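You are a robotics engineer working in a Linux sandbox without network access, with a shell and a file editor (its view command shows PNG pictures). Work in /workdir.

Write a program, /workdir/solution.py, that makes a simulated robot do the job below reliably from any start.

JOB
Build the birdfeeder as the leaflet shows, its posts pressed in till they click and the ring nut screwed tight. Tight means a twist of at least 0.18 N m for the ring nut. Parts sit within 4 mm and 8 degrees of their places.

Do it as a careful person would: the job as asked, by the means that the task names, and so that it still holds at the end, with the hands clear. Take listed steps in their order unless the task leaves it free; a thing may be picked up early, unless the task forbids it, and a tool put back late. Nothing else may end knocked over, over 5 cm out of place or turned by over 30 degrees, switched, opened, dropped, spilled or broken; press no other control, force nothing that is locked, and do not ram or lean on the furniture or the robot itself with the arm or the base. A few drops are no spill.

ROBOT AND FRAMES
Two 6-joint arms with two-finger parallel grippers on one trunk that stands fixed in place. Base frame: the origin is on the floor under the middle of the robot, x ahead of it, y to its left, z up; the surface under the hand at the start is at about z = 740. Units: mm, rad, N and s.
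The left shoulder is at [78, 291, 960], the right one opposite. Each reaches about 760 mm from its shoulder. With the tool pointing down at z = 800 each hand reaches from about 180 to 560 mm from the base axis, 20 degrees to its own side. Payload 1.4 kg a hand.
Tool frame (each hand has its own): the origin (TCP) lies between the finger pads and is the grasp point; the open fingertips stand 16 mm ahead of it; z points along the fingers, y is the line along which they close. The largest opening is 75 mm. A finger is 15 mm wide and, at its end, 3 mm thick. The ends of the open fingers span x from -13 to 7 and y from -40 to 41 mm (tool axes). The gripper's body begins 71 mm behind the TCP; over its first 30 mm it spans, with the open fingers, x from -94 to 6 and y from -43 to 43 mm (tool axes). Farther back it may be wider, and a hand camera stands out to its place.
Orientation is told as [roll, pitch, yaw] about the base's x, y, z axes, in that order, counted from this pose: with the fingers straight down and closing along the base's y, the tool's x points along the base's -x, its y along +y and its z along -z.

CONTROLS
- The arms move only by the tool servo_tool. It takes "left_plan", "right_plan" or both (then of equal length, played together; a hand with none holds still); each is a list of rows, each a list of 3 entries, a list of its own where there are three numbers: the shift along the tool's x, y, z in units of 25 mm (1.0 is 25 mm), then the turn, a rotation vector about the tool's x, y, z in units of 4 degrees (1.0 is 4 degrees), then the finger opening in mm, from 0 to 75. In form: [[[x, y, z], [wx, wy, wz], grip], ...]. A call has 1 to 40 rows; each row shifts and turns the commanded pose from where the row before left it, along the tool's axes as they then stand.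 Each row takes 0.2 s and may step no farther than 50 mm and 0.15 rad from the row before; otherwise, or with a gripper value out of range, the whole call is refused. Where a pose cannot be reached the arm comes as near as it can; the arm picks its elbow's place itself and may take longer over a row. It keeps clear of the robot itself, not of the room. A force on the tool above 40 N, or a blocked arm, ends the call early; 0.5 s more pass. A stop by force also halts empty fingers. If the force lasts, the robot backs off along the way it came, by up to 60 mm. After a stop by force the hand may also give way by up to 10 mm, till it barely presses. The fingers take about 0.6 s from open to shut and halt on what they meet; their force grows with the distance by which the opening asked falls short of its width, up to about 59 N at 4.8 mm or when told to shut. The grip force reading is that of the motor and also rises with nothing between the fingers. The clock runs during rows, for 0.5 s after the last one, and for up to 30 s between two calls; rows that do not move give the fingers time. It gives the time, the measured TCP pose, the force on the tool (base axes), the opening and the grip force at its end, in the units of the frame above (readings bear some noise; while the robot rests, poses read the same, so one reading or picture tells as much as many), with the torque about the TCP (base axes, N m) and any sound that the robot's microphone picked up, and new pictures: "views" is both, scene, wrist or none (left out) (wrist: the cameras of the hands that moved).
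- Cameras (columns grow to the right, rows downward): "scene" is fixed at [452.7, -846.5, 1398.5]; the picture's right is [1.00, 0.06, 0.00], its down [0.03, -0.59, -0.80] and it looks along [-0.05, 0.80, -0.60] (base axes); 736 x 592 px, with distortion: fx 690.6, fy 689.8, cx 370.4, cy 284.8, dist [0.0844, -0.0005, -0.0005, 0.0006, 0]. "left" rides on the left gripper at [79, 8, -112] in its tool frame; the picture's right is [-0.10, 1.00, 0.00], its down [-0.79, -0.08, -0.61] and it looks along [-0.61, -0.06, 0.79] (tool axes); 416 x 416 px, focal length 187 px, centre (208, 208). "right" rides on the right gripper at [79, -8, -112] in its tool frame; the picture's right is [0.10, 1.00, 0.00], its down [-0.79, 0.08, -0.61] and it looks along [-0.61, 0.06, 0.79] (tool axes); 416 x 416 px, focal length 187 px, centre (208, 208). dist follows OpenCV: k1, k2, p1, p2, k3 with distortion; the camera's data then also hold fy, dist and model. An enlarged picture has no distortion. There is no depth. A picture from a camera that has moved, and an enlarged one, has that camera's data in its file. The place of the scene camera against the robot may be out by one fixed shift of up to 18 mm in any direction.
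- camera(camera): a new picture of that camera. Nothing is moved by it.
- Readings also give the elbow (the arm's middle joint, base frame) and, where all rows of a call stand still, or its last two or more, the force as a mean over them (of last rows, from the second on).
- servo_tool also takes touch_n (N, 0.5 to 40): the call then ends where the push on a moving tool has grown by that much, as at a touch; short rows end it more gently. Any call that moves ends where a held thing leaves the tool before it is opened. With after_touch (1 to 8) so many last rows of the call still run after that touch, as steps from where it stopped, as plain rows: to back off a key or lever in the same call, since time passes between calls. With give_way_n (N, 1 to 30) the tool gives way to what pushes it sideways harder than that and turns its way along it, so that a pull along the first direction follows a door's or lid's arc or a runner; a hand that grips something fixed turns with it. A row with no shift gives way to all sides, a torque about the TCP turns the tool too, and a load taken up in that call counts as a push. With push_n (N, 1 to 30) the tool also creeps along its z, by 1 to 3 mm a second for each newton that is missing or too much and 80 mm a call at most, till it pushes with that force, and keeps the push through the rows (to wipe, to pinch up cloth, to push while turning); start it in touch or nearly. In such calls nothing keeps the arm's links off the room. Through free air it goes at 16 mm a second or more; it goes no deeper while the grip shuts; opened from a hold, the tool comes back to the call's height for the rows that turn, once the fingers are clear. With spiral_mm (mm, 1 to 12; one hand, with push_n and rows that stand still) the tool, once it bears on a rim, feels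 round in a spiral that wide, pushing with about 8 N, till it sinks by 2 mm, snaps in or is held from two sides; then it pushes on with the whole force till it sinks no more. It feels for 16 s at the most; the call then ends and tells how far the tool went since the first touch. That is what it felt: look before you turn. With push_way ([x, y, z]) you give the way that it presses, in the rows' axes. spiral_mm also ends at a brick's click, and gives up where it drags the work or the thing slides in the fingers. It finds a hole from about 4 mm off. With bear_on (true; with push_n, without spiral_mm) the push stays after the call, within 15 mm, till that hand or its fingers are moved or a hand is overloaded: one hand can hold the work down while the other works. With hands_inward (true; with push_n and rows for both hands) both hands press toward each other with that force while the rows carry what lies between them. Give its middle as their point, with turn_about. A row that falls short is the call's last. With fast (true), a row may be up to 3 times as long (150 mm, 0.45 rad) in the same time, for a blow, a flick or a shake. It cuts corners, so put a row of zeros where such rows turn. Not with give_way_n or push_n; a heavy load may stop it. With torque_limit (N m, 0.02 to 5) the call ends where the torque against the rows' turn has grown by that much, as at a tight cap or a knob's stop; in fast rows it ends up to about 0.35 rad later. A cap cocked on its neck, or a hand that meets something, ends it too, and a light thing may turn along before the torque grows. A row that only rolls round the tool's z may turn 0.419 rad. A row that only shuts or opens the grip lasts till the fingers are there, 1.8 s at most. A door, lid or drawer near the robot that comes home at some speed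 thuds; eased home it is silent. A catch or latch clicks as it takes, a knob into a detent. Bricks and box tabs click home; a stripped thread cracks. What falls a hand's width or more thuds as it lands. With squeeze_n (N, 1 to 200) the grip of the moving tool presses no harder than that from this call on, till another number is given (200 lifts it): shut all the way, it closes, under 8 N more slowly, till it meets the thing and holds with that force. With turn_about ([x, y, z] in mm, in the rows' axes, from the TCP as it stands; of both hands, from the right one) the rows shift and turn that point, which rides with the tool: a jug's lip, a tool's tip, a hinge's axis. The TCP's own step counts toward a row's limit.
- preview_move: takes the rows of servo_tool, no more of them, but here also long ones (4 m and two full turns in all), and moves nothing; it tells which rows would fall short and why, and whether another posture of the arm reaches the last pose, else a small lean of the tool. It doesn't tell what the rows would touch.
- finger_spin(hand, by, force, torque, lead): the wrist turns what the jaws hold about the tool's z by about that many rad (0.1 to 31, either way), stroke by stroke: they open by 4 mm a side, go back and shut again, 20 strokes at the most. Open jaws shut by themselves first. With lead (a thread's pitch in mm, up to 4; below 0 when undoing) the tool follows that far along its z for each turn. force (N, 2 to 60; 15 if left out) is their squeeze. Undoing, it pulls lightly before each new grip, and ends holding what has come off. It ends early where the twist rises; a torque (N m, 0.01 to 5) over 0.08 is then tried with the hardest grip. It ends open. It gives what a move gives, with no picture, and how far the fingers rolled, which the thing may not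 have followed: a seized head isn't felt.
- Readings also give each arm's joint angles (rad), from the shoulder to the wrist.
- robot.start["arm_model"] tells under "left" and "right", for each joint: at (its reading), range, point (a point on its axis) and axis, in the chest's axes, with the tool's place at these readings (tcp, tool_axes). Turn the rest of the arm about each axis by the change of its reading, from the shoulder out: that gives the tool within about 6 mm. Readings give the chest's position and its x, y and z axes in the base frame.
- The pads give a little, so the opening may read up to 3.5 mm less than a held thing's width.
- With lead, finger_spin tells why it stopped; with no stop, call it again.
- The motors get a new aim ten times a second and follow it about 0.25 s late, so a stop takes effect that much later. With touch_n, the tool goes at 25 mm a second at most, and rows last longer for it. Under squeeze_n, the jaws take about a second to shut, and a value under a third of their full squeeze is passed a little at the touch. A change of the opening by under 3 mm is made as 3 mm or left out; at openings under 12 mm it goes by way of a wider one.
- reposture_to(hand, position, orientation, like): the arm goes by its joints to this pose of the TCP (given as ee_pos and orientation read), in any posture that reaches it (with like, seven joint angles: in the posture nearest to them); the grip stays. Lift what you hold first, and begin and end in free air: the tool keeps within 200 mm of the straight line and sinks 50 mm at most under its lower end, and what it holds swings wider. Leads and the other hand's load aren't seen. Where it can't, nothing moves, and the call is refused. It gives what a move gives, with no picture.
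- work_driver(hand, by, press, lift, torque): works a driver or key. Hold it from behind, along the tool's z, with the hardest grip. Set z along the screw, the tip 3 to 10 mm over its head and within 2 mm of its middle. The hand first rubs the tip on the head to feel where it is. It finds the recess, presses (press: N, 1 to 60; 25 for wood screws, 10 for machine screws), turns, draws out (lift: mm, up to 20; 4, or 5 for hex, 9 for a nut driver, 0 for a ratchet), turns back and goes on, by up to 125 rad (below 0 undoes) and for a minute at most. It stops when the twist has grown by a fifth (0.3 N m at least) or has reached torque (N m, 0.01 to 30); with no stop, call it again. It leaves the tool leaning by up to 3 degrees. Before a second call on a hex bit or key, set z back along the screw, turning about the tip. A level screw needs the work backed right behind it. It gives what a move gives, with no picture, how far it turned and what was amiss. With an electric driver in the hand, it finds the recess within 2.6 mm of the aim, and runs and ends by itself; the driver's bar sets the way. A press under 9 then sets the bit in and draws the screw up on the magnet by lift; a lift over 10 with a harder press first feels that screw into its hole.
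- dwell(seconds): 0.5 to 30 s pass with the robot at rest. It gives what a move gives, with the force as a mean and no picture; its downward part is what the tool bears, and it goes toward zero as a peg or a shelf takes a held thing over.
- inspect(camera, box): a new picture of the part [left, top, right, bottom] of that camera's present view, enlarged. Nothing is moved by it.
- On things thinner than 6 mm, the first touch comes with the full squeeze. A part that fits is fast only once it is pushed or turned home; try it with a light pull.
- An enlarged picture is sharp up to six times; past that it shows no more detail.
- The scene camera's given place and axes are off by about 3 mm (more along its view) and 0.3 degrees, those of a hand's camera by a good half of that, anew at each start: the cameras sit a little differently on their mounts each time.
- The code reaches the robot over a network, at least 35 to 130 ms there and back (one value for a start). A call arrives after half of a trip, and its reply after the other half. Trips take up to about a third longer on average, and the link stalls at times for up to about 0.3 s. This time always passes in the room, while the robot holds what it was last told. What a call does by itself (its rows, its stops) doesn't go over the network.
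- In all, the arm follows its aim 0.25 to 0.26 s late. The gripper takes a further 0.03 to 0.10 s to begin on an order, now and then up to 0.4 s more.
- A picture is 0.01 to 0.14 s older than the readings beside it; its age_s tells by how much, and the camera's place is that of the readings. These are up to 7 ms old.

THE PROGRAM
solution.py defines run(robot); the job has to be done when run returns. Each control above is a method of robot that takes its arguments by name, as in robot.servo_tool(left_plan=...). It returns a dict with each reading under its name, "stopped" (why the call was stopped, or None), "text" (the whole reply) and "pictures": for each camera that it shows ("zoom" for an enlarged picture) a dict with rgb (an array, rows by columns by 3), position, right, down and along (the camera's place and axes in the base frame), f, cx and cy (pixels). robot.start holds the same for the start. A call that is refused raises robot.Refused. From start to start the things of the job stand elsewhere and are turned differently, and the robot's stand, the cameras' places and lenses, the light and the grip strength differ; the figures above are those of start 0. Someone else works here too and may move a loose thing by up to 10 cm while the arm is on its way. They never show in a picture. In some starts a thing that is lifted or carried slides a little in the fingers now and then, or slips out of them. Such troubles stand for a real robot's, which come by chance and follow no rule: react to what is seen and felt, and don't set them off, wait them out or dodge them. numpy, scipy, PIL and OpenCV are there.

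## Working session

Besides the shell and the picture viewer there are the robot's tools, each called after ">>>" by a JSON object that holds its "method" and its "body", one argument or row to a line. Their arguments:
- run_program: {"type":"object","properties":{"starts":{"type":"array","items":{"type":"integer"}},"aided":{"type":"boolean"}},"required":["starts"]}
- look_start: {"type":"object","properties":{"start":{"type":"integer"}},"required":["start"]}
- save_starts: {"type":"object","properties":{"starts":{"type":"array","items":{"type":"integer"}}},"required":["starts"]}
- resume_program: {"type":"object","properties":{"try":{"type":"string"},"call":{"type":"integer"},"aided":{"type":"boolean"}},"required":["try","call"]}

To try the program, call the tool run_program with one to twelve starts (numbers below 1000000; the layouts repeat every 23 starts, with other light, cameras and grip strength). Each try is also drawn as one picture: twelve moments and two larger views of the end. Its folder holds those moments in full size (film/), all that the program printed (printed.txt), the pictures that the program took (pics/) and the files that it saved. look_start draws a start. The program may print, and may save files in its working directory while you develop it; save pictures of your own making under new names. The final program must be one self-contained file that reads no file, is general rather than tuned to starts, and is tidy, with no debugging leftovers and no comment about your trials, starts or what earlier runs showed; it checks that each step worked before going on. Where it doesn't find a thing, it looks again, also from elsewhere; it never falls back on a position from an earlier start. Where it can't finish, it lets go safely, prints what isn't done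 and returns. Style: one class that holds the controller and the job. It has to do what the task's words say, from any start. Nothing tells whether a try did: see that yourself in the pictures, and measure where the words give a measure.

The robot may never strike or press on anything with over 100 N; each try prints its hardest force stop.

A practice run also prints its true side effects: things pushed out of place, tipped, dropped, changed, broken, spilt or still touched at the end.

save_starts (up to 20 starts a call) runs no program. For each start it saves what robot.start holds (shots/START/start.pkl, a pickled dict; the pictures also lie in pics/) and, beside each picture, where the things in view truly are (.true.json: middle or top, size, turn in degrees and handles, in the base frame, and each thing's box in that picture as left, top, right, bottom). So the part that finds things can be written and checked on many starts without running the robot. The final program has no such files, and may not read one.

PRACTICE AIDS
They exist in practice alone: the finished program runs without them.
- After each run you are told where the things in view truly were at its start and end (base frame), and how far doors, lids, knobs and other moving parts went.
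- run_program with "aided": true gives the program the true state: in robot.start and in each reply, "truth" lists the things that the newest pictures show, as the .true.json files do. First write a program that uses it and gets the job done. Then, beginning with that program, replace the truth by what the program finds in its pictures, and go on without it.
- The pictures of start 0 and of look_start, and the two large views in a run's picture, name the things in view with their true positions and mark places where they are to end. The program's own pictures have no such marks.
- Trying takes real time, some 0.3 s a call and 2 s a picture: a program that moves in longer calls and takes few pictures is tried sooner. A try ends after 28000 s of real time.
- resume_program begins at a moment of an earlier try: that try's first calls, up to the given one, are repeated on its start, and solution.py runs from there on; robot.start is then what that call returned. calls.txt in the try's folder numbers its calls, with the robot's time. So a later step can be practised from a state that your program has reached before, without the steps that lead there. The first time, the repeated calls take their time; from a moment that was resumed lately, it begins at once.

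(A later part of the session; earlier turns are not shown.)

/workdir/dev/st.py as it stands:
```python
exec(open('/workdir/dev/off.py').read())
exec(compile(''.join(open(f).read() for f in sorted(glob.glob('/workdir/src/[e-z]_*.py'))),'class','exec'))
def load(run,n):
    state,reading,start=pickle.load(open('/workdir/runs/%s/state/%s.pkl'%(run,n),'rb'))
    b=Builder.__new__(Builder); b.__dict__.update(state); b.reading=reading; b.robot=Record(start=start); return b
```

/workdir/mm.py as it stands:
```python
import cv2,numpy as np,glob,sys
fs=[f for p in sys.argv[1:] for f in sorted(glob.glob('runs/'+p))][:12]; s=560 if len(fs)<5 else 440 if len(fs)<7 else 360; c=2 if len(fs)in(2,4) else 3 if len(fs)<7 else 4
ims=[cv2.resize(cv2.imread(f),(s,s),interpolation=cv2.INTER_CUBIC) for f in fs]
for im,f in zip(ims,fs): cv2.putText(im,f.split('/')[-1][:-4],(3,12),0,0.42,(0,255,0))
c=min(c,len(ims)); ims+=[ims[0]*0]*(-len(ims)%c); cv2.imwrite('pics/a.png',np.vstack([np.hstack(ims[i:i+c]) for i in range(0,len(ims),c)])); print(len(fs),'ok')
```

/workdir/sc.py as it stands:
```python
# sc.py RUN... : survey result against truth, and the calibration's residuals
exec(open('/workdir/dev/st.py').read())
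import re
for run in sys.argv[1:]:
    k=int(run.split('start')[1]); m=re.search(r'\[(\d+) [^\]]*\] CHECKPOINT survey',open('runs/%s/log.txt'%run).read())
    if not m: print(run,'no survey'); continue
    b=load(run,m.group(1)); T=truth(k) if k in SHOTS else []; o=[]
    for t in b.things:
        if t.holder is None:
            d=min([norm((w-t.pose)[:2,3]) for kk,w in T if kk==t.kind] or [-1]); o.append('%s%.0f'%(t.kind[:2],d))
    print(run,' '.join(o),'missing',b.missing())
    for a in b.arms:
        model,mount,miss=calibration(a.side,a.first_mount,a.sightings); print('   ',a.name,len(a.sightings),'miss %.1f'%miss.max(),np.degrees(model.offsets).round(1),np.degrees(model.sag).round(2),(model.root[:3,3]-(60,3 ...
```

```bash
cd /workdir && for s in 0 1 2 3 4 5 8 9 10 11; do echo "== $s"; grep -nE "RAISED|TROUBLE" runs/048_start$s/log.txt | grep -v "install RAISED" | cut -c1-200 | head -12; done
```

```text
== 0
148:[157 268s 335w] watch RAISED the post cannot be watched
149:[157 268s 335w] line_up RAISED the post cannot be watched
150:[157 268s 335w] line_up RAISED the post cannot be watched
153:[159 268s 336w] TROUBLE [('corner post', [481.0, 148.0, 935.0], 1), ('corner post', [525.0, -165.0, 812.0], 0)]
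211:[198 320s 413w] watch RAISED the post cannot be watched
212:[198 320s 413w] line_up RAISED the post cannot be watched
213:[198 320s 413w] line_up RAISED the post cannot be watched
216:[200 320s 415w] TROUBLE [('corner post', [391.0, 145.0, 816.0], 0), ('corner post', [482.0, 146.0, 936.0], 1)]
901:[546 746s 1071w] take RAISED the cup was not where it had been
904:[548 746s 1072w] TROUBLE [('jelly cup', [622.0, 268.0, 753.0], 0), ('jelly cup', [357.0, 21.0, 761.0], 0)]
1475:[861 1138s 1632w] lower RAISED the nut does not slide home
1478:[863 1138s 1633w] TROUBLE []
== 1
91:[141 213s 254w] line_up RAISED the cone cannot be seen in the hand
92:[141 213s 254w] line_up RAISED the cone cannot be seen in the hand
95:[143 213s 258w] TROUBLE [('seed cone', [512.0, 72.0, 1000.0], 1)]
124:[149 220s 271w] line_up RAISED the cone cannot be seen in the hand
125:[149 220s 271w] line_up RAISED the cone cannot be seen in the hand
128:[151 220s 276w] TROUBLE [('seed cone', [514.0, 68.0, 1007.0], 2)]
157:[157 227s 290w] line_up RAISED the cone cannot be seen in the hand
158:[157 227s 290w] line_up RAISED the cone cannot be seen in the hand
161:[159 227s 294w] TROUBLE [('seed cone', [515.0, 68.0, 1012.0], 3)]
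190:[165 233s 304w] line_up RAISED the cone cannot be seen in the hand
191:[165 233s 304w] line_up RAISED the cone cannot be seen in the hand
194:[167 233s 308w] TROUBLE [('seed cone', [510.0, 70.0, 1004.0], 3)]
== 2
375:[311 430s 581w] watch RAISED the post cannot be watched
376:[311 430s 581w] line_up RAISED the post cannot be watched
377:[311 430s 581w] line_up RAISED the post cannot be watched
380:[313 430s 583w] TROUBLE [('corner post', [517.0, 174.0, 816.0], 0), ('corner post', [428.0, 190.0, 933.0], 1)]
824:[574 690s 1040w] enter RAISED the pane does not go in
827:[576 690s 1042w] TROUBLE [('amber pane', [473.0, -83.0, 798.0], 0), ('amber pane', [473.0, -207.0, 798.0], 0), ('amber pane', [509.0, 184.0, 938.0], 0), ('amber pane', [539.0, 127.0, 818.0], 0)]
975:[681 776s 1223w] enter RAISED the pane does not go in
978:[683 776s 1225w] TROUBLE [('amber pane', [473.0, -83.0, 798.0], 0), ('amber pane', [473.0, -207.0, 798.0], 0), ('amber pane', [520.0, 182.0, 939.0], 1), ('amber pane', [551.0, 124.0, 818.0], 0)]
1746:[1144 1340s 2008w] watch RAISED the nut cannot be watched
1747:[1144 1340s 2008w] line_up RAISED the nut cannot be watched
1748:[1144 1340s 2008w] line_up RAISED the nut cannot be watched
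1751:[1146 1340s 2009w] TROUBLE []
== 3
787:[524 785s 1025w] take RAISED the cup was not gripped well
790:[526 785s 1026w] TROUBLE [('jelly cup', [611.0, -76.0, 753.0], 0), ('jelly cup', [521.0, 80.0, 761.0], 0)]
850:[687 1100s 1341w] TROUBLE [('jelly cup', [-43.0, -256.0, 18.0], 84), ('jelly cup', [521.0, 80.0, 761.0], 0)]
912:[862 1431s 1665w] TROUBLE [('jelly cup', [-42.0, -256.0, 18.0], 84), ('jelly cup', [521.0, 80.0, 761.0], 0)]
972:[1029 1756s 1957w] TROUBLE [('jelly cup', [-41.0, -256.0, 18.0], 84), ('jelly cup', [521.0, 80.0, 761.0], 0)]
1031:[1198 2064s 2201w] TROUBLE [('jelly cup', [-41.0, -256.0, 18.0], 84), ('jelly cup', [521.0, 80.0, 761.0], 0)]
1088:[1360 2364s 2448w] TROUBLE [('jelly cup', [-41.0, -256.0, 18.0], 84), ('jelly cup', [521.0, 80.0, 761.0], 0)]
== 4
248:[234 371s 473w] watch RAISED the post cannot be watched
249:[234 371s 473w] line_up RAISED the post cannot be watched
250:[234 371s 473w] line_up RAISED the post cannot be watched
253:[236 371s 475w] TROUBLE [('corner post', [492.0, 185.0, 940.0], 1)]
307:[275 421s 548w] watch RAISED the post cannot be watched
308:[275 421s 548w] line_up RAISED the post cannot be watched
309:[275 421s 548w] line_up RAISED the post cannot be watched
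312:[277 421s 550w] TROUBLE [('corner post', [404.0, 178.0, 816.0], 0)]
379:[324 477s 635w] watch RAISED the post cannot be watched
380:[324 477s 635w] line_up RAISED the post cannot be watched
381:[324 477s 635w] line_up RAISED the post cannot be watched
384:[326 477s 637w] TROUBLE [('corner post', [404.0, 176.0, 816.0], 0)]
== 5
81:[158 275s 323w] watch RAISED the cone cannot be watched
82:[158 275s 323w] line_up RAISED the cone cannot be watched
83:[158 275s 323w] line_up RAISED the cone cannot be watched
86:[160 275s 325w] TROUBLE [('seed cone', [459.0, 69.0, 998.0], 1)]
146:[197 330s 395w] take RAISED the rack was not where it had been
149:[199 330s 397w] TROUBLE [('corner post', [538.0, -136.0, 812.0], 0)]
167:[207 354s 421w] take RAISED the rack was not where it had been
170:[209 354s 423w] TROUBLE [('corner post', [538.0, -136.0, 812.0], 0)]
190:[222 377s 451w] line_up RAISED the base was not where it had been
191:[222 377s 451w] line_up RAISED the base was not where it had been
194:[224 377s 453w] TROUBLE [('corner post', [538.0, -136.0, 812.0], 0)]
199:[226 385s 464w] line_up RAISED the base was not where it had been
== 8
766:[664 976s 1309w] take RAISED the cup was not gripped well
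769:[666 976s 1310w] TROUBLE [('jelly cup', [271.0, 150.0, 753.0], 0), ('jelly cup', [358.0, 204.0, 753.0], 0)]
981:[762 1109s 1485w] line_up RAISED the base was not where it had been
982:[762 1109s 1485w] line_up RAISED the base was not where it had been
985:[764 1109s 1487w] TROUBLE [('bird perch', [273.0, -85.0, 761.0], 0), ('bird perch', [278.0, -211.0, 761.0], 0), ('bird perch', [540.0, 25.0, 799.0], 2), ('bird perch', [329.0, -374.0, 761.0], 0)]
1298:[948 1288s 1766w] enter RAISED the perch does not go in
1301:[950 1288s 1767w] TROUBLE [('bird perch', [556.0, 16.0, 769.0], 0), ('bird perch', [464.0, 140.0, 788.0], 7), ('bird perch', [343.0, 48.0, 770.0], 5)]
1306:[951 1290s 1779w] line_up RAISED there is no free way for the left hand
1307:[951 1290s 1779w] line_up RAISED there is no free way for the left hand
1310:[953 1290s 1789w] TROUBLE [('bird perch', [556.0, 16.0, 769.0], 0), ('bird perch', [465.0, 140.0, 803.0], 7), ('bird perch', [343.0, 48.0, 770.0], 5)]
1314:[953 1290s 1798w] line_up RAISED there is no free way for the left hand
1315:[953 1290s 1798w] line_up RAISED there is no free way for the left hand
== 9
206:[192 339s 396w] lower RAISED the cone does not slide home
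209:[194 339s 397w] TROUBLE [('seed cone', [427.0, -71.0, 899.0], 55)]
240:[201 349s 421w] line_up RAISED the cone cannot be seen in the hand
241:[201 349s 421w] line_up RAISED the cone cannot be seen in the hand
244:[203 349s 425w] TROUBLE [('seed cone', [410.0, -52.0, 1017.0], 64)]
274:[211 359s 446w] line_up RAISED the cone cannot be seen in the hand
275:[211 359s 446w] line_up RAISED the cone cannot be seen in the hand
278:[213 359s 451w] TROUBLE [('seed cone', [400.0, -55.0, 1014.0], 65)]
283:[215 366s 456w] line_up RAISED the base was not where it had been
284:[215 366s 456w] line_up RAISED the base was not where it had been
287:[217 366s 458w] TROUBLE [('seed cone', [396.0, -71.0, 1015.0], 64)]
292:[219 368s 461w] line_up RAISED the base was not where it had been
== 10
188:[211 356s 433w] enter RAISED the left hand met something
191:[213 356s 435w] TROUBLE [('corner post', [402.0, 84.0, 830.0], 1)]
349:[330 493s 697w] line_up RAISED the base was not where it had been
350:[330 493s 697w] line_up RAISED the base was not where it had been
353:[332 493s 699w] TROUBLE [('corner post', [302.0, 94.0, 816.0], 0)]
358:[334 499s 709w] line_up RAISED the base was not where it had been
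359:[334 499s 709w] line_up RAISED the base was not where it had been
362:[336 499s 711w] TROUBLE [('corner post', [302.0, 94.0, 816.0], 0)]
367:[338 501s 714w] line_up RAISED the base was not where it had been
368:[338 501s 714w] line_up RAISED the base was not where it had been
371:[340 501s 716w] TROUBLE [('corner post', [302.0, 94.0, 816.0], 0)]
376:[342 503s 719w] line_up RAISED the base was not where it had been
== 11
1220:[830 1119s 1535w] take RAISED the nut did not come up with the hand
1223:[832 1119s 1537w] TROUBLE []
1240:[847 1155s 1572w] TROUBLE []
1252:[849 1155s 1574w] TROUBLE []
1264:[851 1155s 1577w] TROUBLE []
1276:[853 1155s 1579w] TROUBLE []
1288:[855 1155s 1582w] TROUBLE []
```

```bash
cd /workdir && sed -n 132,175p runs/048_start0/log.txt | cut -c1-190; echo; sed -n 200,225p runs/048_start0/log.txt | cut -c1-190; python3 sc.py 048_start0 048_start2 048_start4 2>&1 | grep -iE "calib|left|right" | head -12 | cut -c1-220
```

```text
[142 244s 304w] plan   post
[142 244s 304w]   plan left v9.1 [522.74 -94.97] 0/54/0 -> [-45.  45.] -89/55/0 rel 0.0 grip [ -3.81   0.   113.91]
[142 244s 304w] plan   post
[142 244s 305w]   plan right v10.2 [ 520.55 -304.95] 0/45/0 -> [-45. -45.] 0/44/0 rel 0.0 grip [ -3.18   0.   115.26]
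[142 244s 305w] plan   post
[142 244s 306w]   plan right v11.4 [ 520.55 -304.95] 0/35/0 -> [ 45. -45.] 90/34/0 rel 0.0 grip [ -2.46   0.   116.12]
[142 244s 306w] take 
[145 253s 313w]   fit measure rack q0.88 336 [ 0.72 -0.47 -0.83 -0.24  0.   -0.35]
[145 253s 313w]   fit measure post q0.86 123 [0.03 0.05 0.16 0.08 1.25 0.02]
[148 255s 316w]   fit measure rack q0.84 305 [ 1.08  1.08 -2.11  0.19  0.06  0.06]
[148 255s 316w]   fit measure post q0.85 128 [ 0.03  0.08 -0.08  0.04  0.3   0.32]
[155 263s 325w]   held 17.2 [ 0.   -0.   -0.87  0.    0.    0.  ]
[155 263s 325w] line_up 
[155 263s 325w] line_up 
[157 268s 335w]   fit fit_feeder base q0.88 308 [ 3.05 -0.86  1.61  0.17 -0.37 -0.04]
[157 268s 335w] watch  
[157 268s 335w] watch RAISED the post cannot be watched
[157 268s 335w] line_up RAISED the post cannot be watched
[157 268s 335w] line_up RAISED the post cannot be watched
[157 268s 335w] install RAISED the post cannot be watched
[157 268s 335w] CHECKPOINT trouble
[159 268s 336w] TROUBLE [('corner post', [481.0, 148.0, 935.0], 1), ('corner post', [525.0, -165.0, 812.0], 0)]
[159 268s 336w] install post
[159 268s 336w] line_up 
[159 268s 336w] line_up 
[161 271s 341w]   fit fit_feeder base q0.88 326 [-0.86 -1.44 -0.14 -0.17  0.08 -0.21]
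[161 271s 341w] watch  
[163 276s 350w]   fit fit_feeder base q0.95 546 [-1.26  3.38  0.57  0.37 -0.06  0.35]
[163 276s 350w]   eye [  91.59 -247.31  185.97] 72/37/0
[163 276s 350w] measure_load 
[164 276s 351w]   fit fit_feeder base q0.95 315 [ 0.12  0.1   0.11 -0.02  0.05 -0.02]
[165 276s 352w]   fit fit_feeder base q0.97 266 [-0.06  0.14 -0.05  0.01  0.02  0.02]
[165 276s 353w]   fit fit_grip post q0.86 246 [-0.92  0.85 -1.89 -0.72  0.34  0.04]
[165 276s 353w]   seen True [-1.76 -0.07 35.81] rot [0.61 0.13 0.71] F [3.1, 1.3, -0.4] lag [ 0.06  0.39 -0.66] w 17.0
[166 278s 354w] measure_load 
[167 278s 355w]   fit fit_feeder base q0.93 322 [ 0.38  1.57 -0.4  -0.02  0.04  0.15]
[168 278s 356w]   fit fit_feeder base q0.97 232 [-0.07 -0.04  0.    0.02  0.01  0.01]
[168 278s 357w]   fit fit_grip post q0.89 256 [ 0.23 -0.03  0.41 -0.06  0.1  -0.06]
[168 278s 357w]   seen True [-0.84 -0.95 23.31] rot [0.6  0.28 0.28] F [0.2, 0.5, 1.5] lag [ 0.12 -1.18 -1.57] w 17.0
[168 278s 357w]   offset [-0.84 -0.95 23.31]
[168 278s 357w] CHECKPOINT lined post
[168 278s 357w] enter 
[169 279s 358w] measure_load 
[170 279s 359w]   fit fit_feeder base q0.96 347 [ 0.66  0.66  0.28  0.01 -0.06  0.09]

[184 302s 389w]   fit measure rack q0.83 258 [-3.97  0.07  1.49  0.23  0.53  0.3 ]
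[184 302s 390w]   fit measure post q0.91 69 [-0.01 -0.04 -0.28 -0.    0.32 -0.42]
[187 304s 392w]   fit measure rack q0.89 306 [ 1.93 -1.62  1.43 -0.39 -0.82 -0.11]
[187 304s 392w]   fit measure post q0.95 54 [ 0.02  0.01 -0.08  0.06  0.79 -0.18]
[189 306s 394w]   fit measure rack q0.84 273 [-0.01 -0.7  -1.26  0.16  0.24 -0.13]
[189 306s 394w]   fit measure post q0.88 58 [ 0.02 -0.03 -0.1   0.    0.37 -0.13]
[196 313s 402w]   held 17.0 [-1.36  0.   -1.63 -0.    0.   -0.  ]
[196 313s 402w] line_up 
[196 313s 402w] line_up 
[198 320s 413w]   fit fit_feeder base q0.85 186 [ 0.36 -0.79 -0.47 -0.02 -0.09 -0.22]
[198 320s 413w] watch  
[198 320s 413w] watch RAISED the post cannot be watched
[198 320s 413w] line_up RAISED the post cannot be watched
[198 320s 413w] line_up RAISED the post cannot be watched
[198 320s 413w] install RAISED the post cannot be watched
[198 320s 413w] CHECKPOINT trouble
[200 320s 415w] TROUBLE [('corner post', [391.0, 145.0, 816.0], 0), ('corner post', [482.0, 146.0, 936.0], 1)]
[200 320s 415w] install post
[200 320s 415w] line_up 
[200 320s 415w] line_up 
[202 327s 431w]   fit fit_feeder base q0.88 345 [-3.08 -0.43 -0.04  0.15  0.14 -0.04]
[202 327s 431w] watch  
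[204 332s 439w]   fit fit_feeder base q0.95 474 [-0.3   0.46 -0.28  0.26  0.16  0.1 ]
[204 332s 439w]   eye [ -79.59 -274.84  139.4 ] 106/49/0
[204 332s 439w] measure_load 
[205 332s 440w]   fit fit_feeder base q0.96 270 [-0.13  0.02  0.16  0.03 -0.03  0.05]
    left 10 miss 1.7 [-0.   0.4 -0.5 -3.2 -0.9 -0.9] [0.04 0.06 0.32] [-9.  3.  0.] [-3.   1.1  1.2]
    right 10 miss 2.6 [-0.  -0.   1.2 -0.6 -0.7 -2.4] [ 0.02 -0.1   0.11] [ 1.  0. -1.] [-1.   1.4 -0.9]
    left 10 miss 2.1 [ 0.1 -0.2 -0.1  3.7  1.5 -1.1] [ 0.04 -0.05  0.36] [ 9. -4. -5.] [ 1.7  0.5 -3.4]
    right 10 miss 1.4 [ 0.   0.6  0.1 -0.8  0.1  0.7] [ 0.02 -0.03  0.18] [-2. -1. -3.] [ 1.6  1.3 -1.3]
    left 10 miss 2.3 [-0.   0.2  0.1 -1.7 -0.8 -0.4] [0.05 0.02 0.27] [-4.  1. -3.] [ 0.2 -0.4 -2.5]
    right 10 miss 1.6 [-0.  -0.1  0.8 -0.6 -0.9 -1.1] [ 0.05 -0.09  0.27] [ 1. -1. -4.] [ 0.8 -0.6 -0.6]
```

```bash
cd /workdir && sed -n 1425,1500p runs/048_start0/log.txt | cut -c1-180
```

```text
[852 1128s 1615w]     glide<enter [1.16 0.7  3.44] rot [-0.52 -0.13 -0.36] F [-0.2, 0.0, 3.1] lag [0. 0. 0.] w 0.0
[853 1129s 1619w]     glide<reach [ 0.71  0.04 16.53] rot [-0.37 -0.17 -0.01] F [1.0, 0.6, -2.6] lag [0.   0.57 0.36] w 0.0
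[854 1130s 1620w]     glide<reach [0.68 0.   7.2 ] rot [-0.14  0.12 -0.01] F [-0.4, 0.4, 1.8] lag [-0.04  0.6   0.57] w 0.0
[854 1130s 1620w] measure_load 
[855 1130s 1621w]   fit fit_feeder capped q0.65 44 [-3.61  0.54 -1.34  0.01  0.01 -0.  ]
[856 1130s 1622w]   fit fit_feeder capped q0.79 119 [-0.24  0.17 -0.15  0.25  0.   -0.04]
[856 1130s 1622w]   fit fit_grip nut q0.13 21 [-0.41  2.16 -5.31 -0.18 -1.72  1.12]
[856 1130s 1622w]   fit fit_grip nut q0.10 18 [ 0.58 -3.82  0.31  0.78 -1.3  -0.93]
[856 1130s 1622w]   fit fit_grip nut q0.16 26 [ 2.4  -2.97 -0.91  0.82 -1.29 -0.21]
[856 1130s 1622w]   fit fit_grip nut q0.11 19 [ 2.42  3.52  1.12 -0.87 -0.77  1.  ]
[856 1130s 1622w]   fit fit_grip nut q0.18 28 [ 5.26  1.42 -5.19 -0.36  2.51  0.08]
[856 1130s 1622w]   fit fit_grip nut q0.15 26 [ 4.17 -5.16  4.21 -0.37  1.3  -1.88]
[856 1130s 1622w]   fit fit_grip nut q0.14 20 [ 7.99 -0.75 -3.36  0.38  1.82  0.35]
[856 1130s 1623w]   fit fit_grip nut q0.12 20 [ 0.84 -2.26  1.83 -0.2   0.4  -0.75]
[856 1130s 1623w]   fit fit_grip nut q0.08 12 [-2.3   0.22  0.83 -0.24  0.27  0.26]
[856 1130s 1623w]   fit fit_grip nut q0.10 18 [ 1.96 -2.37 -0.91  0.65 -3.7  -0.21]
[856 1130s 1623w]   fit fit_grip nut q0.08 13 [ 1.45 -5.28  0.4   1.22 -3.28 -0.72]
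[856 1130s 1623w]   fit fit_grip nut q0.11 20 [ 1.95 -0.54 -0.41  0.21 -3.47  0.19]
[856 1130s 1623w]   fit fit_grip nut q0.12 20 [-1.09 -4.23  1.46  0.89 -2.12 -0.83]
[856 1130s 1623w]   fit fit_grip nut q0.10 18 [ 0.53  0.87  0.51 -0.07 -4.13  0.81]
[856 1130s 1623w]   fit fit_grip nut q0.16 25 [-1.44  2.09 -3.05 -0.6  -2.26  0.25]
[856 1130s 1623w]   fit fit_grip nut q0.07 15 [-2.12 -1.03  3.22  0.08 -5.47 -0.03]
[856 1130s 1623w]   fit fit_grip nut q0.11 18 [-1.25  0.78 -0.28 -0.3  -2.18  0.27]
[856 1130s 1623w]   seen False [1.01 4.4  7.4 ] rot [-0.17  0.13  0.08] F [-0.4, 0.4, 1.8] lag [-0.85  0.46  1.72] w 0.0
[857 1133s 1626w]     step<enter [ 0.97 -0.3   8.16] rot [ 0.05  0.28 -0.06] F [0.2, 0.5, 2.5] lag [0.22 1.2  0.74] w 0.0
[857 1133s 1626w] measure_load 
[858 1133s 1627w]   fit fit_feeder capped q0.62 43 [-0.37  0.65 -0.69  0.01  0.   -0.  ]
[859 1133s 1627w]   fit fit_feeder capped q0.78 115 [ 0.1  -0.05  0.13  0.04 -0.01  0.02]
[859 1133s 1628w]   fit fit_grip nut q0.15 28 [ 1.56 -4.44  4.74  0.88 -0.82 -1.79]
[859 1133s 1628w]   fit fit_grip nut q0.12 21 [-2.92  3.02  3.17 -0.6  -1.09  0.74]
[859 1133s 1628w]   fit fit_grip nut q0.15 24 [ 2.3  -2.24 -1.53  0.59 -2.51 -0.21]
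[859 1133s 1628w]   fit fit_grip nut q0.19 33 [ 7.11 -4.44  1.33  0.89  3.96 -1.38]
[859 1133s 1628w]   fit fit_grip nut q0.18 30 [ 3.88 -1.66 -2.38  0.16 -3.14  1.29]
[859 1133s 1628w]   fit fit_grip nut q0.09 15 [-2.01 -4.28 -4.43 -1.11 15.6  -1.41]
[859 1133s 1628w]   fit fit_grip nut q0.13 22 [ 1.2  -0.46  4.58 -0.07 -0.43  0.32]
[859 1133s 1628w]   fit fit_grip nut q0.12 20 [-1.33 -1.64  3.73 -0.38  4.71 -0.65]
[859 1133s 1628w]   fit fit_grip nut q0.09 13 [-1.32  0.6   2.2  -0.24  2.46 -0.19]
[859 1133s 1628w]   fit fit_grip nut q0.12 23 [ 1.74 -2.1   5.24  0.38  3.83 -1.32]
[859 1133s 1628w]   fit fit_grip nut q0.12 23 [-2.35 -3.58  3.89  0.85 -3.69 -0.94]
[859 1133s 1629w]   fit fit_grip nut q0.14 24 [ 1.95 -0.03  1.01  0.12 -6.24  0.07]
[859 1133s 1629w]   fit fit_grip nut q0.11 20 [ 1.   -5.17  1.26  1.48 -2.87 -1.1 ]
[859 1133s 1629w]   fit fit_grip nut q0.08 16 [-5.65 -8.47 -4.43  1.    8.4  -1.53]
[859 1133s 1629w]   fit fit_grip nut q0.09 15 [-3.45  2.35  1.94 -0.44 -3.04  0.48]
[859 1133s 1629w]   fit fit_grip nut q0.06 13 [-2.95 -0.61  0.47 -0.01 -1.16  0.05]
[859 1133s 1629w]   fit fit_grip nut q0.16 26 [-2.6  -1.94  1.29  0.3  -0.57 -0.49]
[859 1133s 1629w]   seen False [1.   0.82 7.36] rot [ 0.05  0.24 -0.  ] F [0.2, 0.5, 2.5] lag [-0.49  0.65  2.25] w 0.0
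[860 1137s 1631w]     glide<enter [ 0.82 -0.4   0.04] rot [ 0.07  0.3  -0.06] F [-0.9, 1.5, 2.3] lag [0.82 0.5  1.47] w 0.0
[860 1137s 1631w]   -> None
[860 1137s 1631w] lower 
[861 1138s 1632w]     glide<reach [ 0.28 -0.62 -4.36] rot [ 0.07  0.29 -0.  ] F [-0.6, -0.1, 2.3] lag [0.54 0.28 1.25] w 0.0
[861 1138s 1632w] lower RAISED the nut does not slide home
[861 1138s 1632w] install RAISED the nut does not slide home
[861 1138s 1632w] CHECKPOINT trouble
[863 1138s 1633w] TROUBLE []
[865 1141s 1635w] install nut
[865 1141s 1635w] search ['base', 'rack', 'nut'] 
[867 1150s 1641w] scan left ['nut']
[869 1150s 1645w]   identify nut OK s0.77/0.79 q0.78 77 [632.2 130.5 748.5  10.  129.7 107.2]
[869 1150s 1645w] plan   nut
[869 1150s 1645w]   no plan
[869 1150s 1645w] plan   nut
[869 1150s 1645w]   no plan
[869 1150s 1645w] plan_relay nut 
[869 1150s 1645w] plan  
[869 1150s 1645w]   no plan
[869 1150s 1645w] install RAISED the nut cannot be brought to its place
[869 1150s 1645w] CHECKPOINT trouble
[871 1150s 1647w] TROUBLE []
[871 1150s 1647w] install nut
[871 1150s 1647w] search ['base', 'rack', 'nut'] 
[871 1150s 1647w] plan   nut
[871 1150s 1647w]   no plan
[871 1150s 1647w] plan   nut
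[871 1150s 1647w]   no plan
[871 1150s 1647w] plan_relay nut 
[871 1150s 1647w] plan  
```

```bash
cd /workdir && grep -n "install nut" runs/048_start0/log.txt | head -1; awk '/install nut/{f=1} f' runs/048_start0/log.txt | grep -v "fit fit_grip nut q0.[0-4]" | head -48 | cut -c1-180
```

```text
1346:[811 1079s 1529w] install nut
[811 1079s 1529w] install nut
[811 1079s 1529w] search ['base', 'rack', 'nut'] 
[811 1079s 1529w] plan   nut
[811 1079s 1530w]   plan left v13.2 [425.21 364.09] 20/0/0 -> [0. 0.] -22/91/0 rel 0.0 grip [-1.41  9.91 28.65]
[811 1079s 1530w] take 
[814 1088s 1537w]   fit measure nut q0.69 82 [-0.24  3.73 -1.3   6.26  2.94 -7.61]
[817 1092s 1542w]   fit measure nut q0.69 84 [-0.37 -0.59 -0.02  1.75  0.37 -0.73]
[823 1099s 1549w]   held 28.1 [-1.49  0.    2.3  -0.   -0.    0.  ]
[823 1099s 1549w] line_up 
[823 1099s 1549w] line_up 
[825 1105s 1556w]   fit fit_feeder capped q0.79 55 [-1.17 -3.3  -1.13 -0.06  0.18 -0.  ]
[825 1105s 1556w] watch  
[827 1110s 1562w]   fit fit_feeder capped q0.87 191 [-0.21  3.63  1.1   0.1   0.02  0.06]
[827 1110s 1562w]   eye [  42.02 -239.07  110.83] 66/49/0
[827 1110s 1562w] measure_load 
[828 1110s 1563w]   fit fit_feeder capped q0.58 39 [-0.82  0.55 -0.09  0.01  0.   -0.  ]
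[829 1110s 1564w]   fit fit_feeder capped q0.69 107 [ 0.44  0.61 -0.25 -0.01 -0.07  0.3 ]
[829 1110s 1564w]   fit fit_grip nut q0.71 143 [ 0.55 -0.45  0.11  0.89 -1.17  0.47]
[829 1110s 1564w]   seen True [-3.93  0.63 18.07] rot [ 0.38  0.14 -0.7 ] F [-0.4, 0.0, 0.8] lag [ 0.13 -1.74  7.  ] w 27.8
[830 1112s 1565w]     step<line_up [-0.52 -0.73 15.69] rot [ 0.07 -0.2  -0.3 ] F [-1.6, 1.6, 1.0] lag [ 0.81 -2.27  5.16] w 27.8
[830 1112s 1565w] measure_load 
[831 1112s 1566w]   fit fit_feeder capped q0.61 43 [ 0.1  -0.27  0.05 -0.    0.   -0.  ]
[832 1112s 1567w]   fit fit_feeder capped q0.68 106 [ 0.03  0.05 -0.07  0.   -0.03  0.03]
[832 1112s 1567w]   fit fit_grip nut q0.73 145 [ 0.03  0.   -0.04  1.16  0.13 -0.05]
[832 1112s 1567w]   seen True [-0.82  0.02 14.46] rot [ 0.06 -0.14 -1.41] F [-1.6, 1.6, 1.0] lag [-0.04 -2.26  6.33] w 27.8
[832 1112s 1567w]   offset [-0.82  0.02 14.46]
[832 1112s 1567w] CHECKPOINT lined nut
[832 1112s 1567w] enter 
[833 1113s 1569w]     step<enter [ 0.13 -0.86  8.45] rot [ 0.02 -0.24  0.2 ] F [0.5, 0.6, 2.8] lag [ 0.86 -2.12  5.19] w 27.8
[833 1113s 1569w] measure_load 
[834 1113s 1569w]   fit fit_feeder capped q0.53 38 [ 0.07  0.05  0.06  0.01  0.   -0.  ]
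[835 1113s 1570w]   fit fit_feeder capped q0.70 105 [-0.01  0.11 -0.09  0.   -0.01 -0.05]
[835 1113s 1570w]   fit fit_grip nut q0.76 147 [ 0.1   0.09 -0.    1.34  0.23  0.23]
[835 1113s 1570w]   seen True [-0.21 -0.08  7.35] rot [ 0.25 -0.15 -0.99] F [0.5, 0.6, 2.8] lag [ 0.08 -2.36  6.13] w 27.8
[836 1115s 1573w]     glide<enter [-0.27  0.67  5.  ] rot [-0.13 -0.77 -0.96] F [-2.0, 2.0, 2.2] lag [-0.44 -2.52  0.64] w 27.8
[837 1116s 1577w]     glide<reach [-2.19  0.25 12.84] rot [ 0.66  0.67 -0.12] F [2.3, 0.2, -3.0] lag [-0.41 -1.92  3.77] w 27.8
[838 1117s 1580w]     glide<reach [-2.21 -0.21  5.14] rot [ 0.83  0.95 -0.06] F [-0.4, 0.4, 1.7] lag [-0.05 -1.88  2.38] w 27.8
[838 1117s 1580w] measure_load 
[839 1117s 1581w]   fit fit_feeder capped q0.54 39 [-0.09 -0.11 -0.58  0.   -0.   -0.  ]
[840 1117s 1583w]   fit fit_feeder capped q0.66 96 [-0.04 -0.09 -0.01 -0.01 -0.   -0.05]
[840 1117s 1583w]   fit fit_grip nut q0.70 133 [-0.03  0.07 -0.59  1.07  1.28  0.05]
[840 1117s 1583w]   seen True [-2.3   0.19  4.22] rot [ 1.29  2.14 -1.09] F [-0.4, 0.4, 1.7] lag [-0.87 -1.56  3.9 ] w 27.8
[841 1119s 1588w]     step<enter [-0.92 -1.18  7.75] rot [-0.    0.7  -0.29] F [1.2, 0.4, 0.8] lag [ 0.09 -2.1   2.84] w 27.8
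[841 1119s 1588w] measure_load 
[842 1119s 1589w]   fit fit_feeder capped q0.53 37 [ 0.04  0.29  0.38  0.01 -0.   -0.  ]
[843 1119s 1590w]   fit fit_feeder capped q0.65 97 [ 0.03 -0.13  0.05 -0.   -0.01 -0.02]
[843 1119s 1590w]   fit fit_grip nut q0.77 146 [ 0.05 -0.02 -0.15  1.21  0.03 -0.16]
[843 1119s 1590w]   seen True [-0.57 -0.41  6.1 ] rot [-0.13  0.71 -1.37] F [1.2, 0.4, 0.8] lag [-0.82 -1.92  4.06] w 27.8
```

```bash
cd /workdir && awk '/install nut/{f=1} f' runs/048_start11/log.txt | grep -v "fit fit_grip nut q0.[0-4]" | head -36 | cut -c1-180; echo; awk '/install nut/{f=1} f' runs/048_start2/log.txt | grep -v "fit fit_grip nut q0.[0-4]" | head -30 | cut -c1-180
```

```text
[817 1095s 1511w] install nut
[817 1095s 1511w] search ['base', 'rack', 'nut'] 
[817 1095s 1511w] plan   nut
[817 1095s 1511w]   plan right v8.1 [218.78  64.19] 105/35/0 -> [0. 0.] 158/-67/-15 rel 0.0 grip [-2.41 14.71 30.64]
[817 1095s 1511w] take 
[820 1107s 1521w]   fit measure nut q0.76 74 [-0.47  5.45 -0.86  0.74 -2.04  0.02]
[823 1110s 1525w]   fit measure nut q0.67 65 [ 0.13 -0.48 -0.66 -0.04 -0.03 -0.17]
[825 1113s 1528w]   fit measure nut q0.74 72 [ 1.22  0.37 -0.74 -0.91 -0.17  0.08]
[830 1118s 1535w]    reply {'stopped': 'stopped in row 3 (right hand): the held thing left the tool; the commanded pose is now the measured one'} []
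[830 1119s 1535w] take RAISED the nut did not come up with the hand
[830 1119s 1535w] install RAISED the nut did not come up with the hand
[830 1119s 1535w] CHECKPOINT trouble
[832 1119s 1537w] TROUBLE []
[834 1122s 1542w] install nut
[834 1122s 1542w] search ['base', 'rack', 'nut'] 
[836 1134s 1550w] scan left ['nut']
[838 1134s 1553w]   identify nut no s0.62/0.65 q0.75 75 [259.4  72.9 751.1  16.5 123.2  99.3]
[840 1145s 1560w] scan right ['nut']
[843 1155s 1567w] scan left ['nut']
[845 1155s 1569w]   identify nut OK s0.83/0.76 q0.67 66 [260.5  75.2 751.4  21.3 123.5 104.5]
[845 1155s 1569w] plan   nut
[845 1155s 1569w]   no plan
[845 1155s 1569w] plan   nut
[845 1155s 1569w]   no plan
[845 1155s 1569w] plan_relay nut 
[845 1155s 1570w] plan  
[845 1155s 1570w]   no plan
[845 1155s 1570w] install RAISED the nut cannot be brought to its place
[845 1155s 1570w] CHECKPOINT trouble
[847 1155s 1572w] TROUBLE []
[847 1155s 1572w] install nut
[847 1155s 1572w] search ['base', 'rack', 'nut'] 
[847 1155s 1572w] plan   nut
[847 1155s 1572w]   no plan
[847 1155s 1572w] plan   nut
[847 1155s 1572w]   no plan

[1130 1315s 1981w] install nut
[1130 1315s 1981w] search ['base', 'rack', 'nut'] 
[1130 1315s 1981w] plan   nut
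[1130 1315s 1981w]   plan left v12.4 [286.44  99.01] -99/35/0 -> [0. 0.] -135/-64/0 rel 0.0 grip [-0.88 12.31 31.11]
[1130 1315s 1981w] take 
[1133 1324s 1989w]   fit measure nut q0.71 72 [-0.83 -4.68 -0.73 -0.4   0.09 -1.77]
[1136 1327s 1993w]   fit measure nut q0.72 73 [ 0.36  0.86 -0.71  0.14  0.74  0.07]
[1142 1334s 2001w]   held 28.6 [-1.17 -0.   -1.48  0.    0.   -0.  ]
[1142 1334s 2001w] line_up 
[1142 1334s 2001w] line_up 
[1144 1340s 2008w]   fit fit_feeder capped q0.89 138 [ 0.63 -2.86  0.8  -0.29 -0.26 -0.55]
[1144 1340s 2008w] watch  
[1144 1340s 2008w] watch RAISED the nut cannot be watched
[1144 1340s 2008w] line_up RAISED the nut cannot be watched
[1144 1340s 2008w] line_up RAISED the nut cannot be watched
[1144 1340s 2008w] install RAISED the nut cannot be watched
[1144 1340s 2008w] CHECKPOINT trouble
[1146 1340s 2009w] TROUBLE []
[1146 1340s 2009w] install nut
[1146 1340s 2009w] line_up 
[1146 1340s 2009w] line_up 
[1148 1342s 2012w]   fit fit_feeder capped q0.84 130 [ 1.03 -0.7   0.44 -0.19 -0.18  0.47]
[1148 1342s 2012w] watch  
[1148 1342s 2012w] watch RAISED the nut cannot be watched
[1148 1342s 2012w] line_up RAISED the nut cannot be watched
[1148 1342s 2012w] line_up RAISED the nut cannot be watched
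[1148 1342s 2012w] install RAISED the nut cannot be watched
[1148 1342s 2012w] CHECKPOINT trouble
[1150 1342s 2013w] TROUBLE []
[1150 1342s 2013w] install nut
```

```bash
cd /workdir && awk '/install nut/{f=1} f' runs/048_start0/log.txt | grep -v "fit fit_grip nut q0.[0-4]" | sed -n 49,72p | cut -c1-200; ls runs/048_start0/v | grep -E "^08(3[5]|4[3-9]|5[0-2])" | grep jpg | grep -v bb | tr '\n' ' '
```

```text
[844 1120s 1592w]     glide<enter [-0.85  0.42  4.22] rot [-0.55  0.1  -1.27] F [-1.4, 1.0, 2.8] lag [-1.41 -2.3  -0.66] w 27.8
[845 1121s 1597w]     glide<reach [-2.19 -0.23 14.21] rot [0.02 0.77 0.17] F [0.7, -0.3, -2.8] lag [ 0.01 -2.19  2.42] w 27.8
[846 1122s 1600w]     glide<reach [-1.9  -0.28  5.12] rot [0.18 1.05 0.17] F [-0.3, 0.2, 2.8] lag [-0.03 -1.85  2.43] w 27.8
[846 1122s 1600w] measure_load 
[847 1122s 1601w]   fit fit_feeder capped q0.56 38 [ 0.04  0.26 -0.12  0.01  0.   -0.  ]
[848 1122s 1602w]   fit fit_feeder capped q0.66 97 [ 0.03 -0.07  0.03 -0.   -0.01 -0.03]
[848 1122s 1603w]   fit fit_grip nut q0.74 138 [ 0.03  0.17 -0.79  0.79  1.34  0.19]
[848 1122s 1603w]   seen True [-2.21  0.2   4.01] rot [ 0.7   2.17 -0.6 ] F [-0.3, 0.2, 2.8] lag [-1.19 -1.99  3.65] w 27.8
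[849 1124s 1607w]     step<enter [-0.06 -1.03  6.26] rot [ 0.37  0.59 -0.26] F [-0.2, 0.3, 2.1] lag [-0.26 -1.49  3.98] w 27.8
[849 1124s 1607w] measure_load 
[850 1124s 1607w]   fit fit_feeder capped q0.63 42 [ 3.48 -1.1   1.04 -0.02  0.01  0.  ]
[851 1124s 1608w]   fit fit_feeder capped q0.66 96 [ 0.   -0.07  0.06 -0.   -0.01 -0.04]
[851 1124s 1608w]   fit fit_grip nut q0.58 114 [-1.38 -0.51  4.4   0.14 -0.38 -0.44]
[851 1124s 1609w]   fit fit_grip nut q0.58 115 [ -2.79  -0.49   9.38   0.27 -10.13  -0.3 ]
[851 1124s 1610w]   seen True [0.48 0.25 5.5 ] rot [-0.17  0.36 -0.25] F [-0.2, 0.3, 2.1] lag [-0.98 -1.57  5.23] w 27.8
[852 1124s 1615w]    reply {'stopped': 'stopped in row 2 (left hand): the held thing left the tool; the commanded pose is now the measured one', 'heard': 'thud'} []
[852 1128s 1615w]     glide<enter [1.16 0.7  3.44] rot [-0.52 -0.13 -0.36] F [-0.2, 0.0, 3.1] lag [0. 0. 0.] w 0.0
[853 1129s 1619w]     glide<reach [ 0.71  0.04 16.53] rot [-0.37 -0.17 -0.01] F [1.0, 0.6, -2.6] lag [0.   0.57 0.36] w 0.0
[854 1130s 1620w]     glide<reach [0.68 0.   7.2 ] rot [-0.14  0.12 -0.01] F [-0.4, 0.4, 1.8] lag [-0.04  0.6   0.57] w 0.0
[854 1130s 1620w] measure_load 
[855 1130s 1621w]   fit fit_feeder capped q0.65 44 [-3.61  0.54 -1.34  0.01  0.01 -0.  ]
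[856 1130s 1622w]   fit fit_feeder capped q0.79 119 [-0.24  0.17 -0.15  0.25  0.   -0.04]
[856 1130s 1623w]   seen False [1.01 4.4  7.4 ] rot [-0.17  0.13  0.08] F [-0.4, 0.4, 1.8] lag [-0.85  0.46  1.72] w 0.0
[857 1133s 1626w]     step<enter [ 0.97 -0.3   8.16] rot [ 0.05  0.28 -0.06] F [0.2, 0.5, 2.5] lag [0.22 1.2  0.74] w 0.0
0835_fit_feeder_capped_0.jpg 0835_fit_grip_nut_0.jpg 0835_fit_grip_nut_1.jpg 0843_fit_feeder_capped_0.jpg 0843_fit_grip_nut_0.jpg 0843_fit_grip_nut_1.jpg 0847_fit_feeder_capped_0.jpg 0848_fit_feeder_capped_0.jpg 0848_fit_grip_nut_0.jpg 0848_fit_grip_nut_1.jpg 0850_fit_feeder_capped_0.jpg 0851_fit_feeder_capped_0.jpg 0851_fit_grip_nut_0.jpg 0851_fit_grip_nut_0b.jpg 0851_fit_grip_nut_1.jpg 0851_fit_grip_nut_1b.jpg 
```

```bash
cd /workdir && python3 mm.py '048_start0/v/0835_fit_grip_nut_?.jpg' '048_start0/v/0843_fit_grip_nut_?.jpg' '048_start0/v/0848_fit_grip_nut_?.jpg' '048_start0/v/0851_fit_grip_nut_?.jpg' && echo ok
```

```text
8 ok
ok
```

View /workdir/pics/a.png

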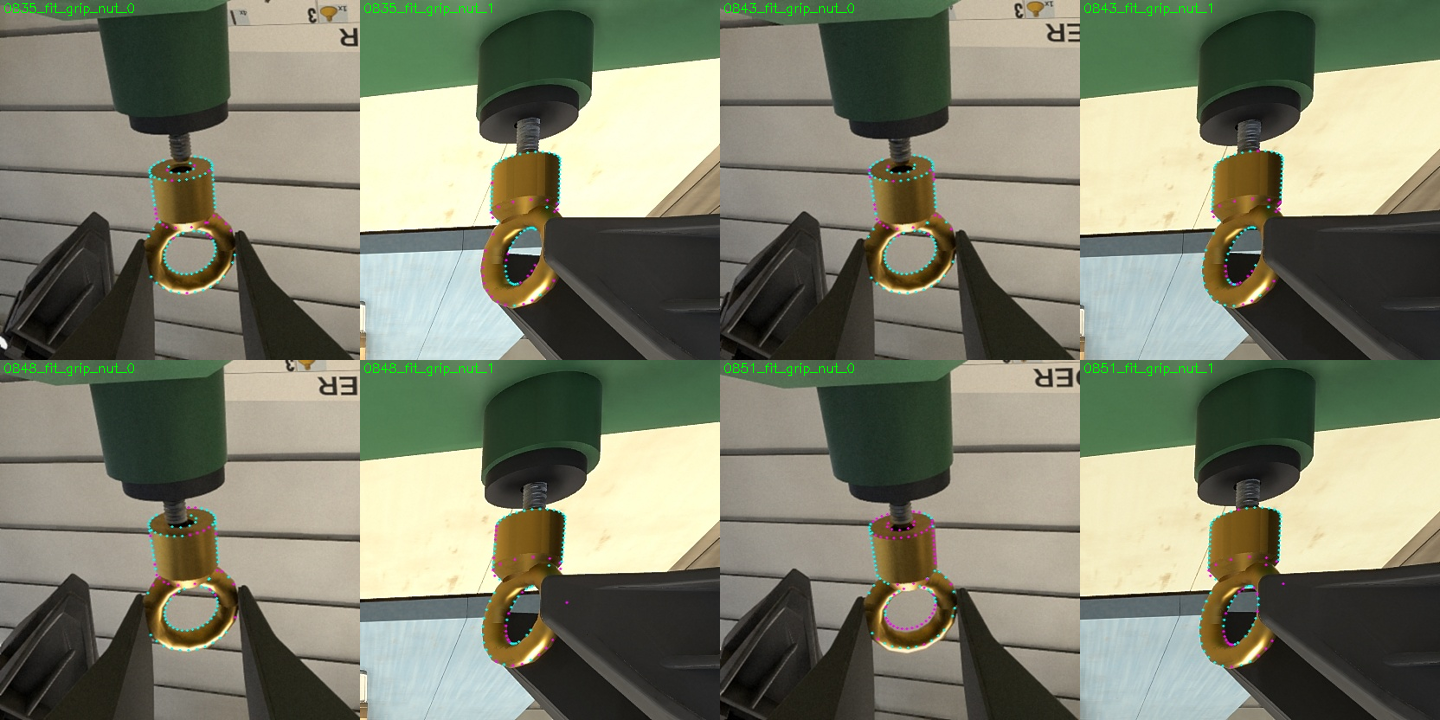

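```bash
cd /workdir && sed -n 50,92p runs/048_start1/log.txt | cut -c1-170 | awk '!/fit_grip/ || n++<4'; ls runs/048_start1/v | grep -E "^01(39|40|41)" | grep jpg | grep -v "b.jpg" | tr '\n' ' '; echo; grep -n "perch" runs/048_start1/log.txt | grep -E "install|RAISED|TROUBLE|identify" | tail -22 | cut -c1-220
```

```text
[117 181s 206w]   identify perch no s0.56/0.53 q0.26 33 [813.4 -94.1 743.3 -84.5 -13.5  13.2]
[118 181s 208w]   identify perch no s0.38/0.43 q0.86 50 [ 514.7 -502.3  738.3    0.2    0.4   48.8]
[119 185s 210w] scan right ['perch']
[121 188s 213w] scan right ['perch']
[123 188s 216w]   identify perch OK s0.50/0.55 q0.73 51 [ 512.3 -501.3  737.1   -0.1    0.3   49. ]
[123 188s 216w] CHECKPOINT survey
[123 188s 216w] install cone
[123 188s 216w] search ['base', 'rack', 'cone'] 
[123 188s 216w] plan   cone
[123 188s 218w]   plan left v5.1 [531.99 297.55] -41/54/0 -> [0. 0.] -27/55/0 rel 0.0 grip [-3.79  3.81 42.34]
[123 188s 218w] take 
[126 196s 224w]   fit measure cone q0.98 118 [ 0.18 -4.49 -0.74 -0.47 -0.4  -1.62]
[129 198s 227w]   fit measure cone q0.96 110 [ 0.26  0.54 -0.75  0.01 -0.06  1.71]
[135 204s 235w]   held 16.3 [-0.77 -0.   -0.83  0.   -0.   -0.  ]
[135 204s 235w] line_up 
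[135 204s 235w] line_up 
[137 208s 242w]   fit fit_feeder base q0.85 94 [-4.51  0.22  5.23  0.66  1.03  0.31]
[137 208s 242w] watch  
[139 213s 248w]   fit fit_feeder base q0.96 281 [ 3.52 -0.01 -5.05 -0.65 -1.16  0.  ]
[139 213s 248w]   eye [ -62.82 -234.68  316.54] 38/49/0
[139 213s 248w] measure_load 
[140 213s 249w]   fit fit_feeder base q0.82 46 [-0.22  0.07  0.31 -0.    0.    0.  ]
[141 213s 250w]   fit fit_feeder base q0.92 49 [-0.18 -0.41  0.35  0.    0.01  0.  ]
[141 213s 250w]   fit fit_grip cone q0.48 73 [ 0.65  0.03  1.69  0.21  0.87 -0.37]
[141 213s 250w]   fit fit_grip cone q0.28 48 [ -5.89   2.08   6.97   0.46 -12.96  -1.1 ]
[141 213s 251w]   fit fit_grip cone q0.24 42 [ 3.03  0.94  0.58  2.49  3.37 -3.41]
[141 213s 251w]   fit fit_grip cone q0.24 39 [ 4.11  1.37 -2.8  -0.13  3.83  0.09]
[141 213s 254w]   seen False [ -2.06  -3.75 226.22] rot [-0.32 -0.77 -0.83] F [-2.3, 0.9, -0.2] lag [ 3.5  -0.22  1.67] w 16.3
[141 213s 254w] line_up RAISED the cone cannot be seen in the hand
[141 213s 254w] line_up RAISED the cone cannot be seen in the hand
0139_fit_feeder_base_0.jpg 0140_fit_feeder_base_0.jpg 0141_fit_feeder_base_0.jpg 0141_fit_grip_cone_0.jpg 0141_fit_grip_cone_1.jpg 
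1056:[633 813s 1199w] install RAISED the perch was not where it had been
1058:[635 813s 1200w] TROUBLE [('bird perch', [617.0, 48.0, 769.0], 0), ('bird perch', [513.0, -497.0, 761.0], 0), ('bird perch', [651.0, -195.0, 761.0], 0), ('bird perch', [313.0, -78.0, 746.0], 90)]
1059:[635 813s 1200w] install perch
1062:[635 813s 1200w] plan RAISED the perch lies so that it cannot be gripped
1063:[635 813s 1200w] install RAISED the perch lies so that it cannot be gripped
1065:[637 813s 1201w] TROUBLE [('bird perch', [617.0, 48.0, 769.0], 0), ('bird perch', [513.0, -497.0, 761.0], 0), ('bird perch', [651.0, -195.0, 761.0], 0), ('bird perch', [313.0, -78.0, 746.0], 90)]
1066:[637 813s 1201w] install perch
1069:[637 813s 1201w] plan RAISED the perch lies so that it cannot be gripped
1070:[637 813s 1201w] install RAISED the perch lies so that it cannot be gripped
1072:[639 813s 1203w] TROUBLE [('bird perch', [617.0, 48.0, 769.0], 0), ('bird perch', [513.0, -497.0, 761.0], 0), ('bird perch', [651.0, -195.0, 761.0], 0), ('bird perch', [313.0, -78.0, 746.0], 90)]
1073:[639 813s 1203w] install perch
1076:[639 813s 1203w] plan RAISED the perch lies so that it cannot be gripped
1077:[639 813s 1203w] install RAISED the perch lies so that it cannot be gripped
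1079:[641 813s 1204w] TROUBLE [('bird perch', [617.0, 48.0, 769.0], 0), ('bird perch', [513.0, -497.0, 761.0], 0), ('bird perch', [651.0, -195.0, 761.0], 0), ('bird perch', [313.0, -78.0, 746.0], 90)]
1080:[641 813s 1204w] install perch
1083:[641 813s 1204w] plan RAISED the perch lies so that it cannot be gripped
1084:[641 813s 1204w] install RAISED the perch lies so that it cannot be gripped
1086:[643 813s 1205w] TROUBLE [('bird perch', [617.0, 48.0, 769.0], 0), ('bird perch', [513.0, -497.0, 761.0], 0), ('bird perch', [651.0, -195.0, 761.0], 0), ('bird perch', [313.0, -78.0, 746.0], 90)]
1087:[643 813s 1205w] install perch
1090:[643 813s 1205w] plan RAISED the perch lies so that it cannot be gripped
1091:[643 813s 1205w] install RAISED the perch lies so that it cannot be gripped
1093:[645 813s 1206w] TROUBLE [('bird perch', [617.0, 48.0, 769.0], 0), ('bird perch', [513.0, -497.0, 761.0], 0), ('bird perch', [651.0, -195.0, 761.0], 0), ('bird perch', [313.0, -78.0, 746.0], 90)]
```

```bash
cd /workdir && sed -n 1040,1056p runs/048_start1/log.txt | cut -c1-190; python3 mm.py '048_start1/v/0137_fit_feeder_base_0.jpg' '048_start1/v/0141_fit_grip_cone_?.jpg' '048_start1/v/062[5-9]*jpg' '048_start1/v/063*jpg' && echo ok
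```

```text
[628 802s 1185w] CHECKPOINT placed perch
[628 802s 1185w] install perch
[628 802s 1185w] search ['base', 'rack', 'perch'] 
[628 802s 1185w] plan   perch
[628 802s 1185w]   plan left v11.5 [314.14 -92.71] -103/24/0 -> [-107.    0.] -12/23/0 rel 0.0 grip [ 2.6  -0.02 45.49]
[628 802s 1185w] plan   perch
[628 802s 1186w]   plan right v11.3 [314.14 -92.71] 76/24/0 -> [  -0. -107.] 77/24/0 rel 0.0 grip [-2.77 -0.02 45.44]
[628 802s 1186w] plan   perch
[628 802s 1186w]   plan right v11.9 [314.14 -92.71] 76/24/0 -> [107.  -0.] -12/24/0 rel 0.0 grip [-2.77 -0.02 45.44]
[628 802s 1186w] take 
[631 813s 1196w]   fit measure perch q0.20 16 [ 4.65  4.64 -0.26 -1.08  1.05 -2.4 ]
[631 813s 1196w] refind perch left
[631 813s 1196w] scan left ['perch']
[633 813s 1199w]   identify perch OK s0.71/0.74 q0.76 91 [297.3 -64.4 743.9  80.5  33.8  38.1]
[633 813s 1199w] search ['perch'] 
[633 813s 1199w] take RAISED the perch was not where it had been
[633 813s 1199w] install RAISED the perch was not where it had been
7 ok
ok
```

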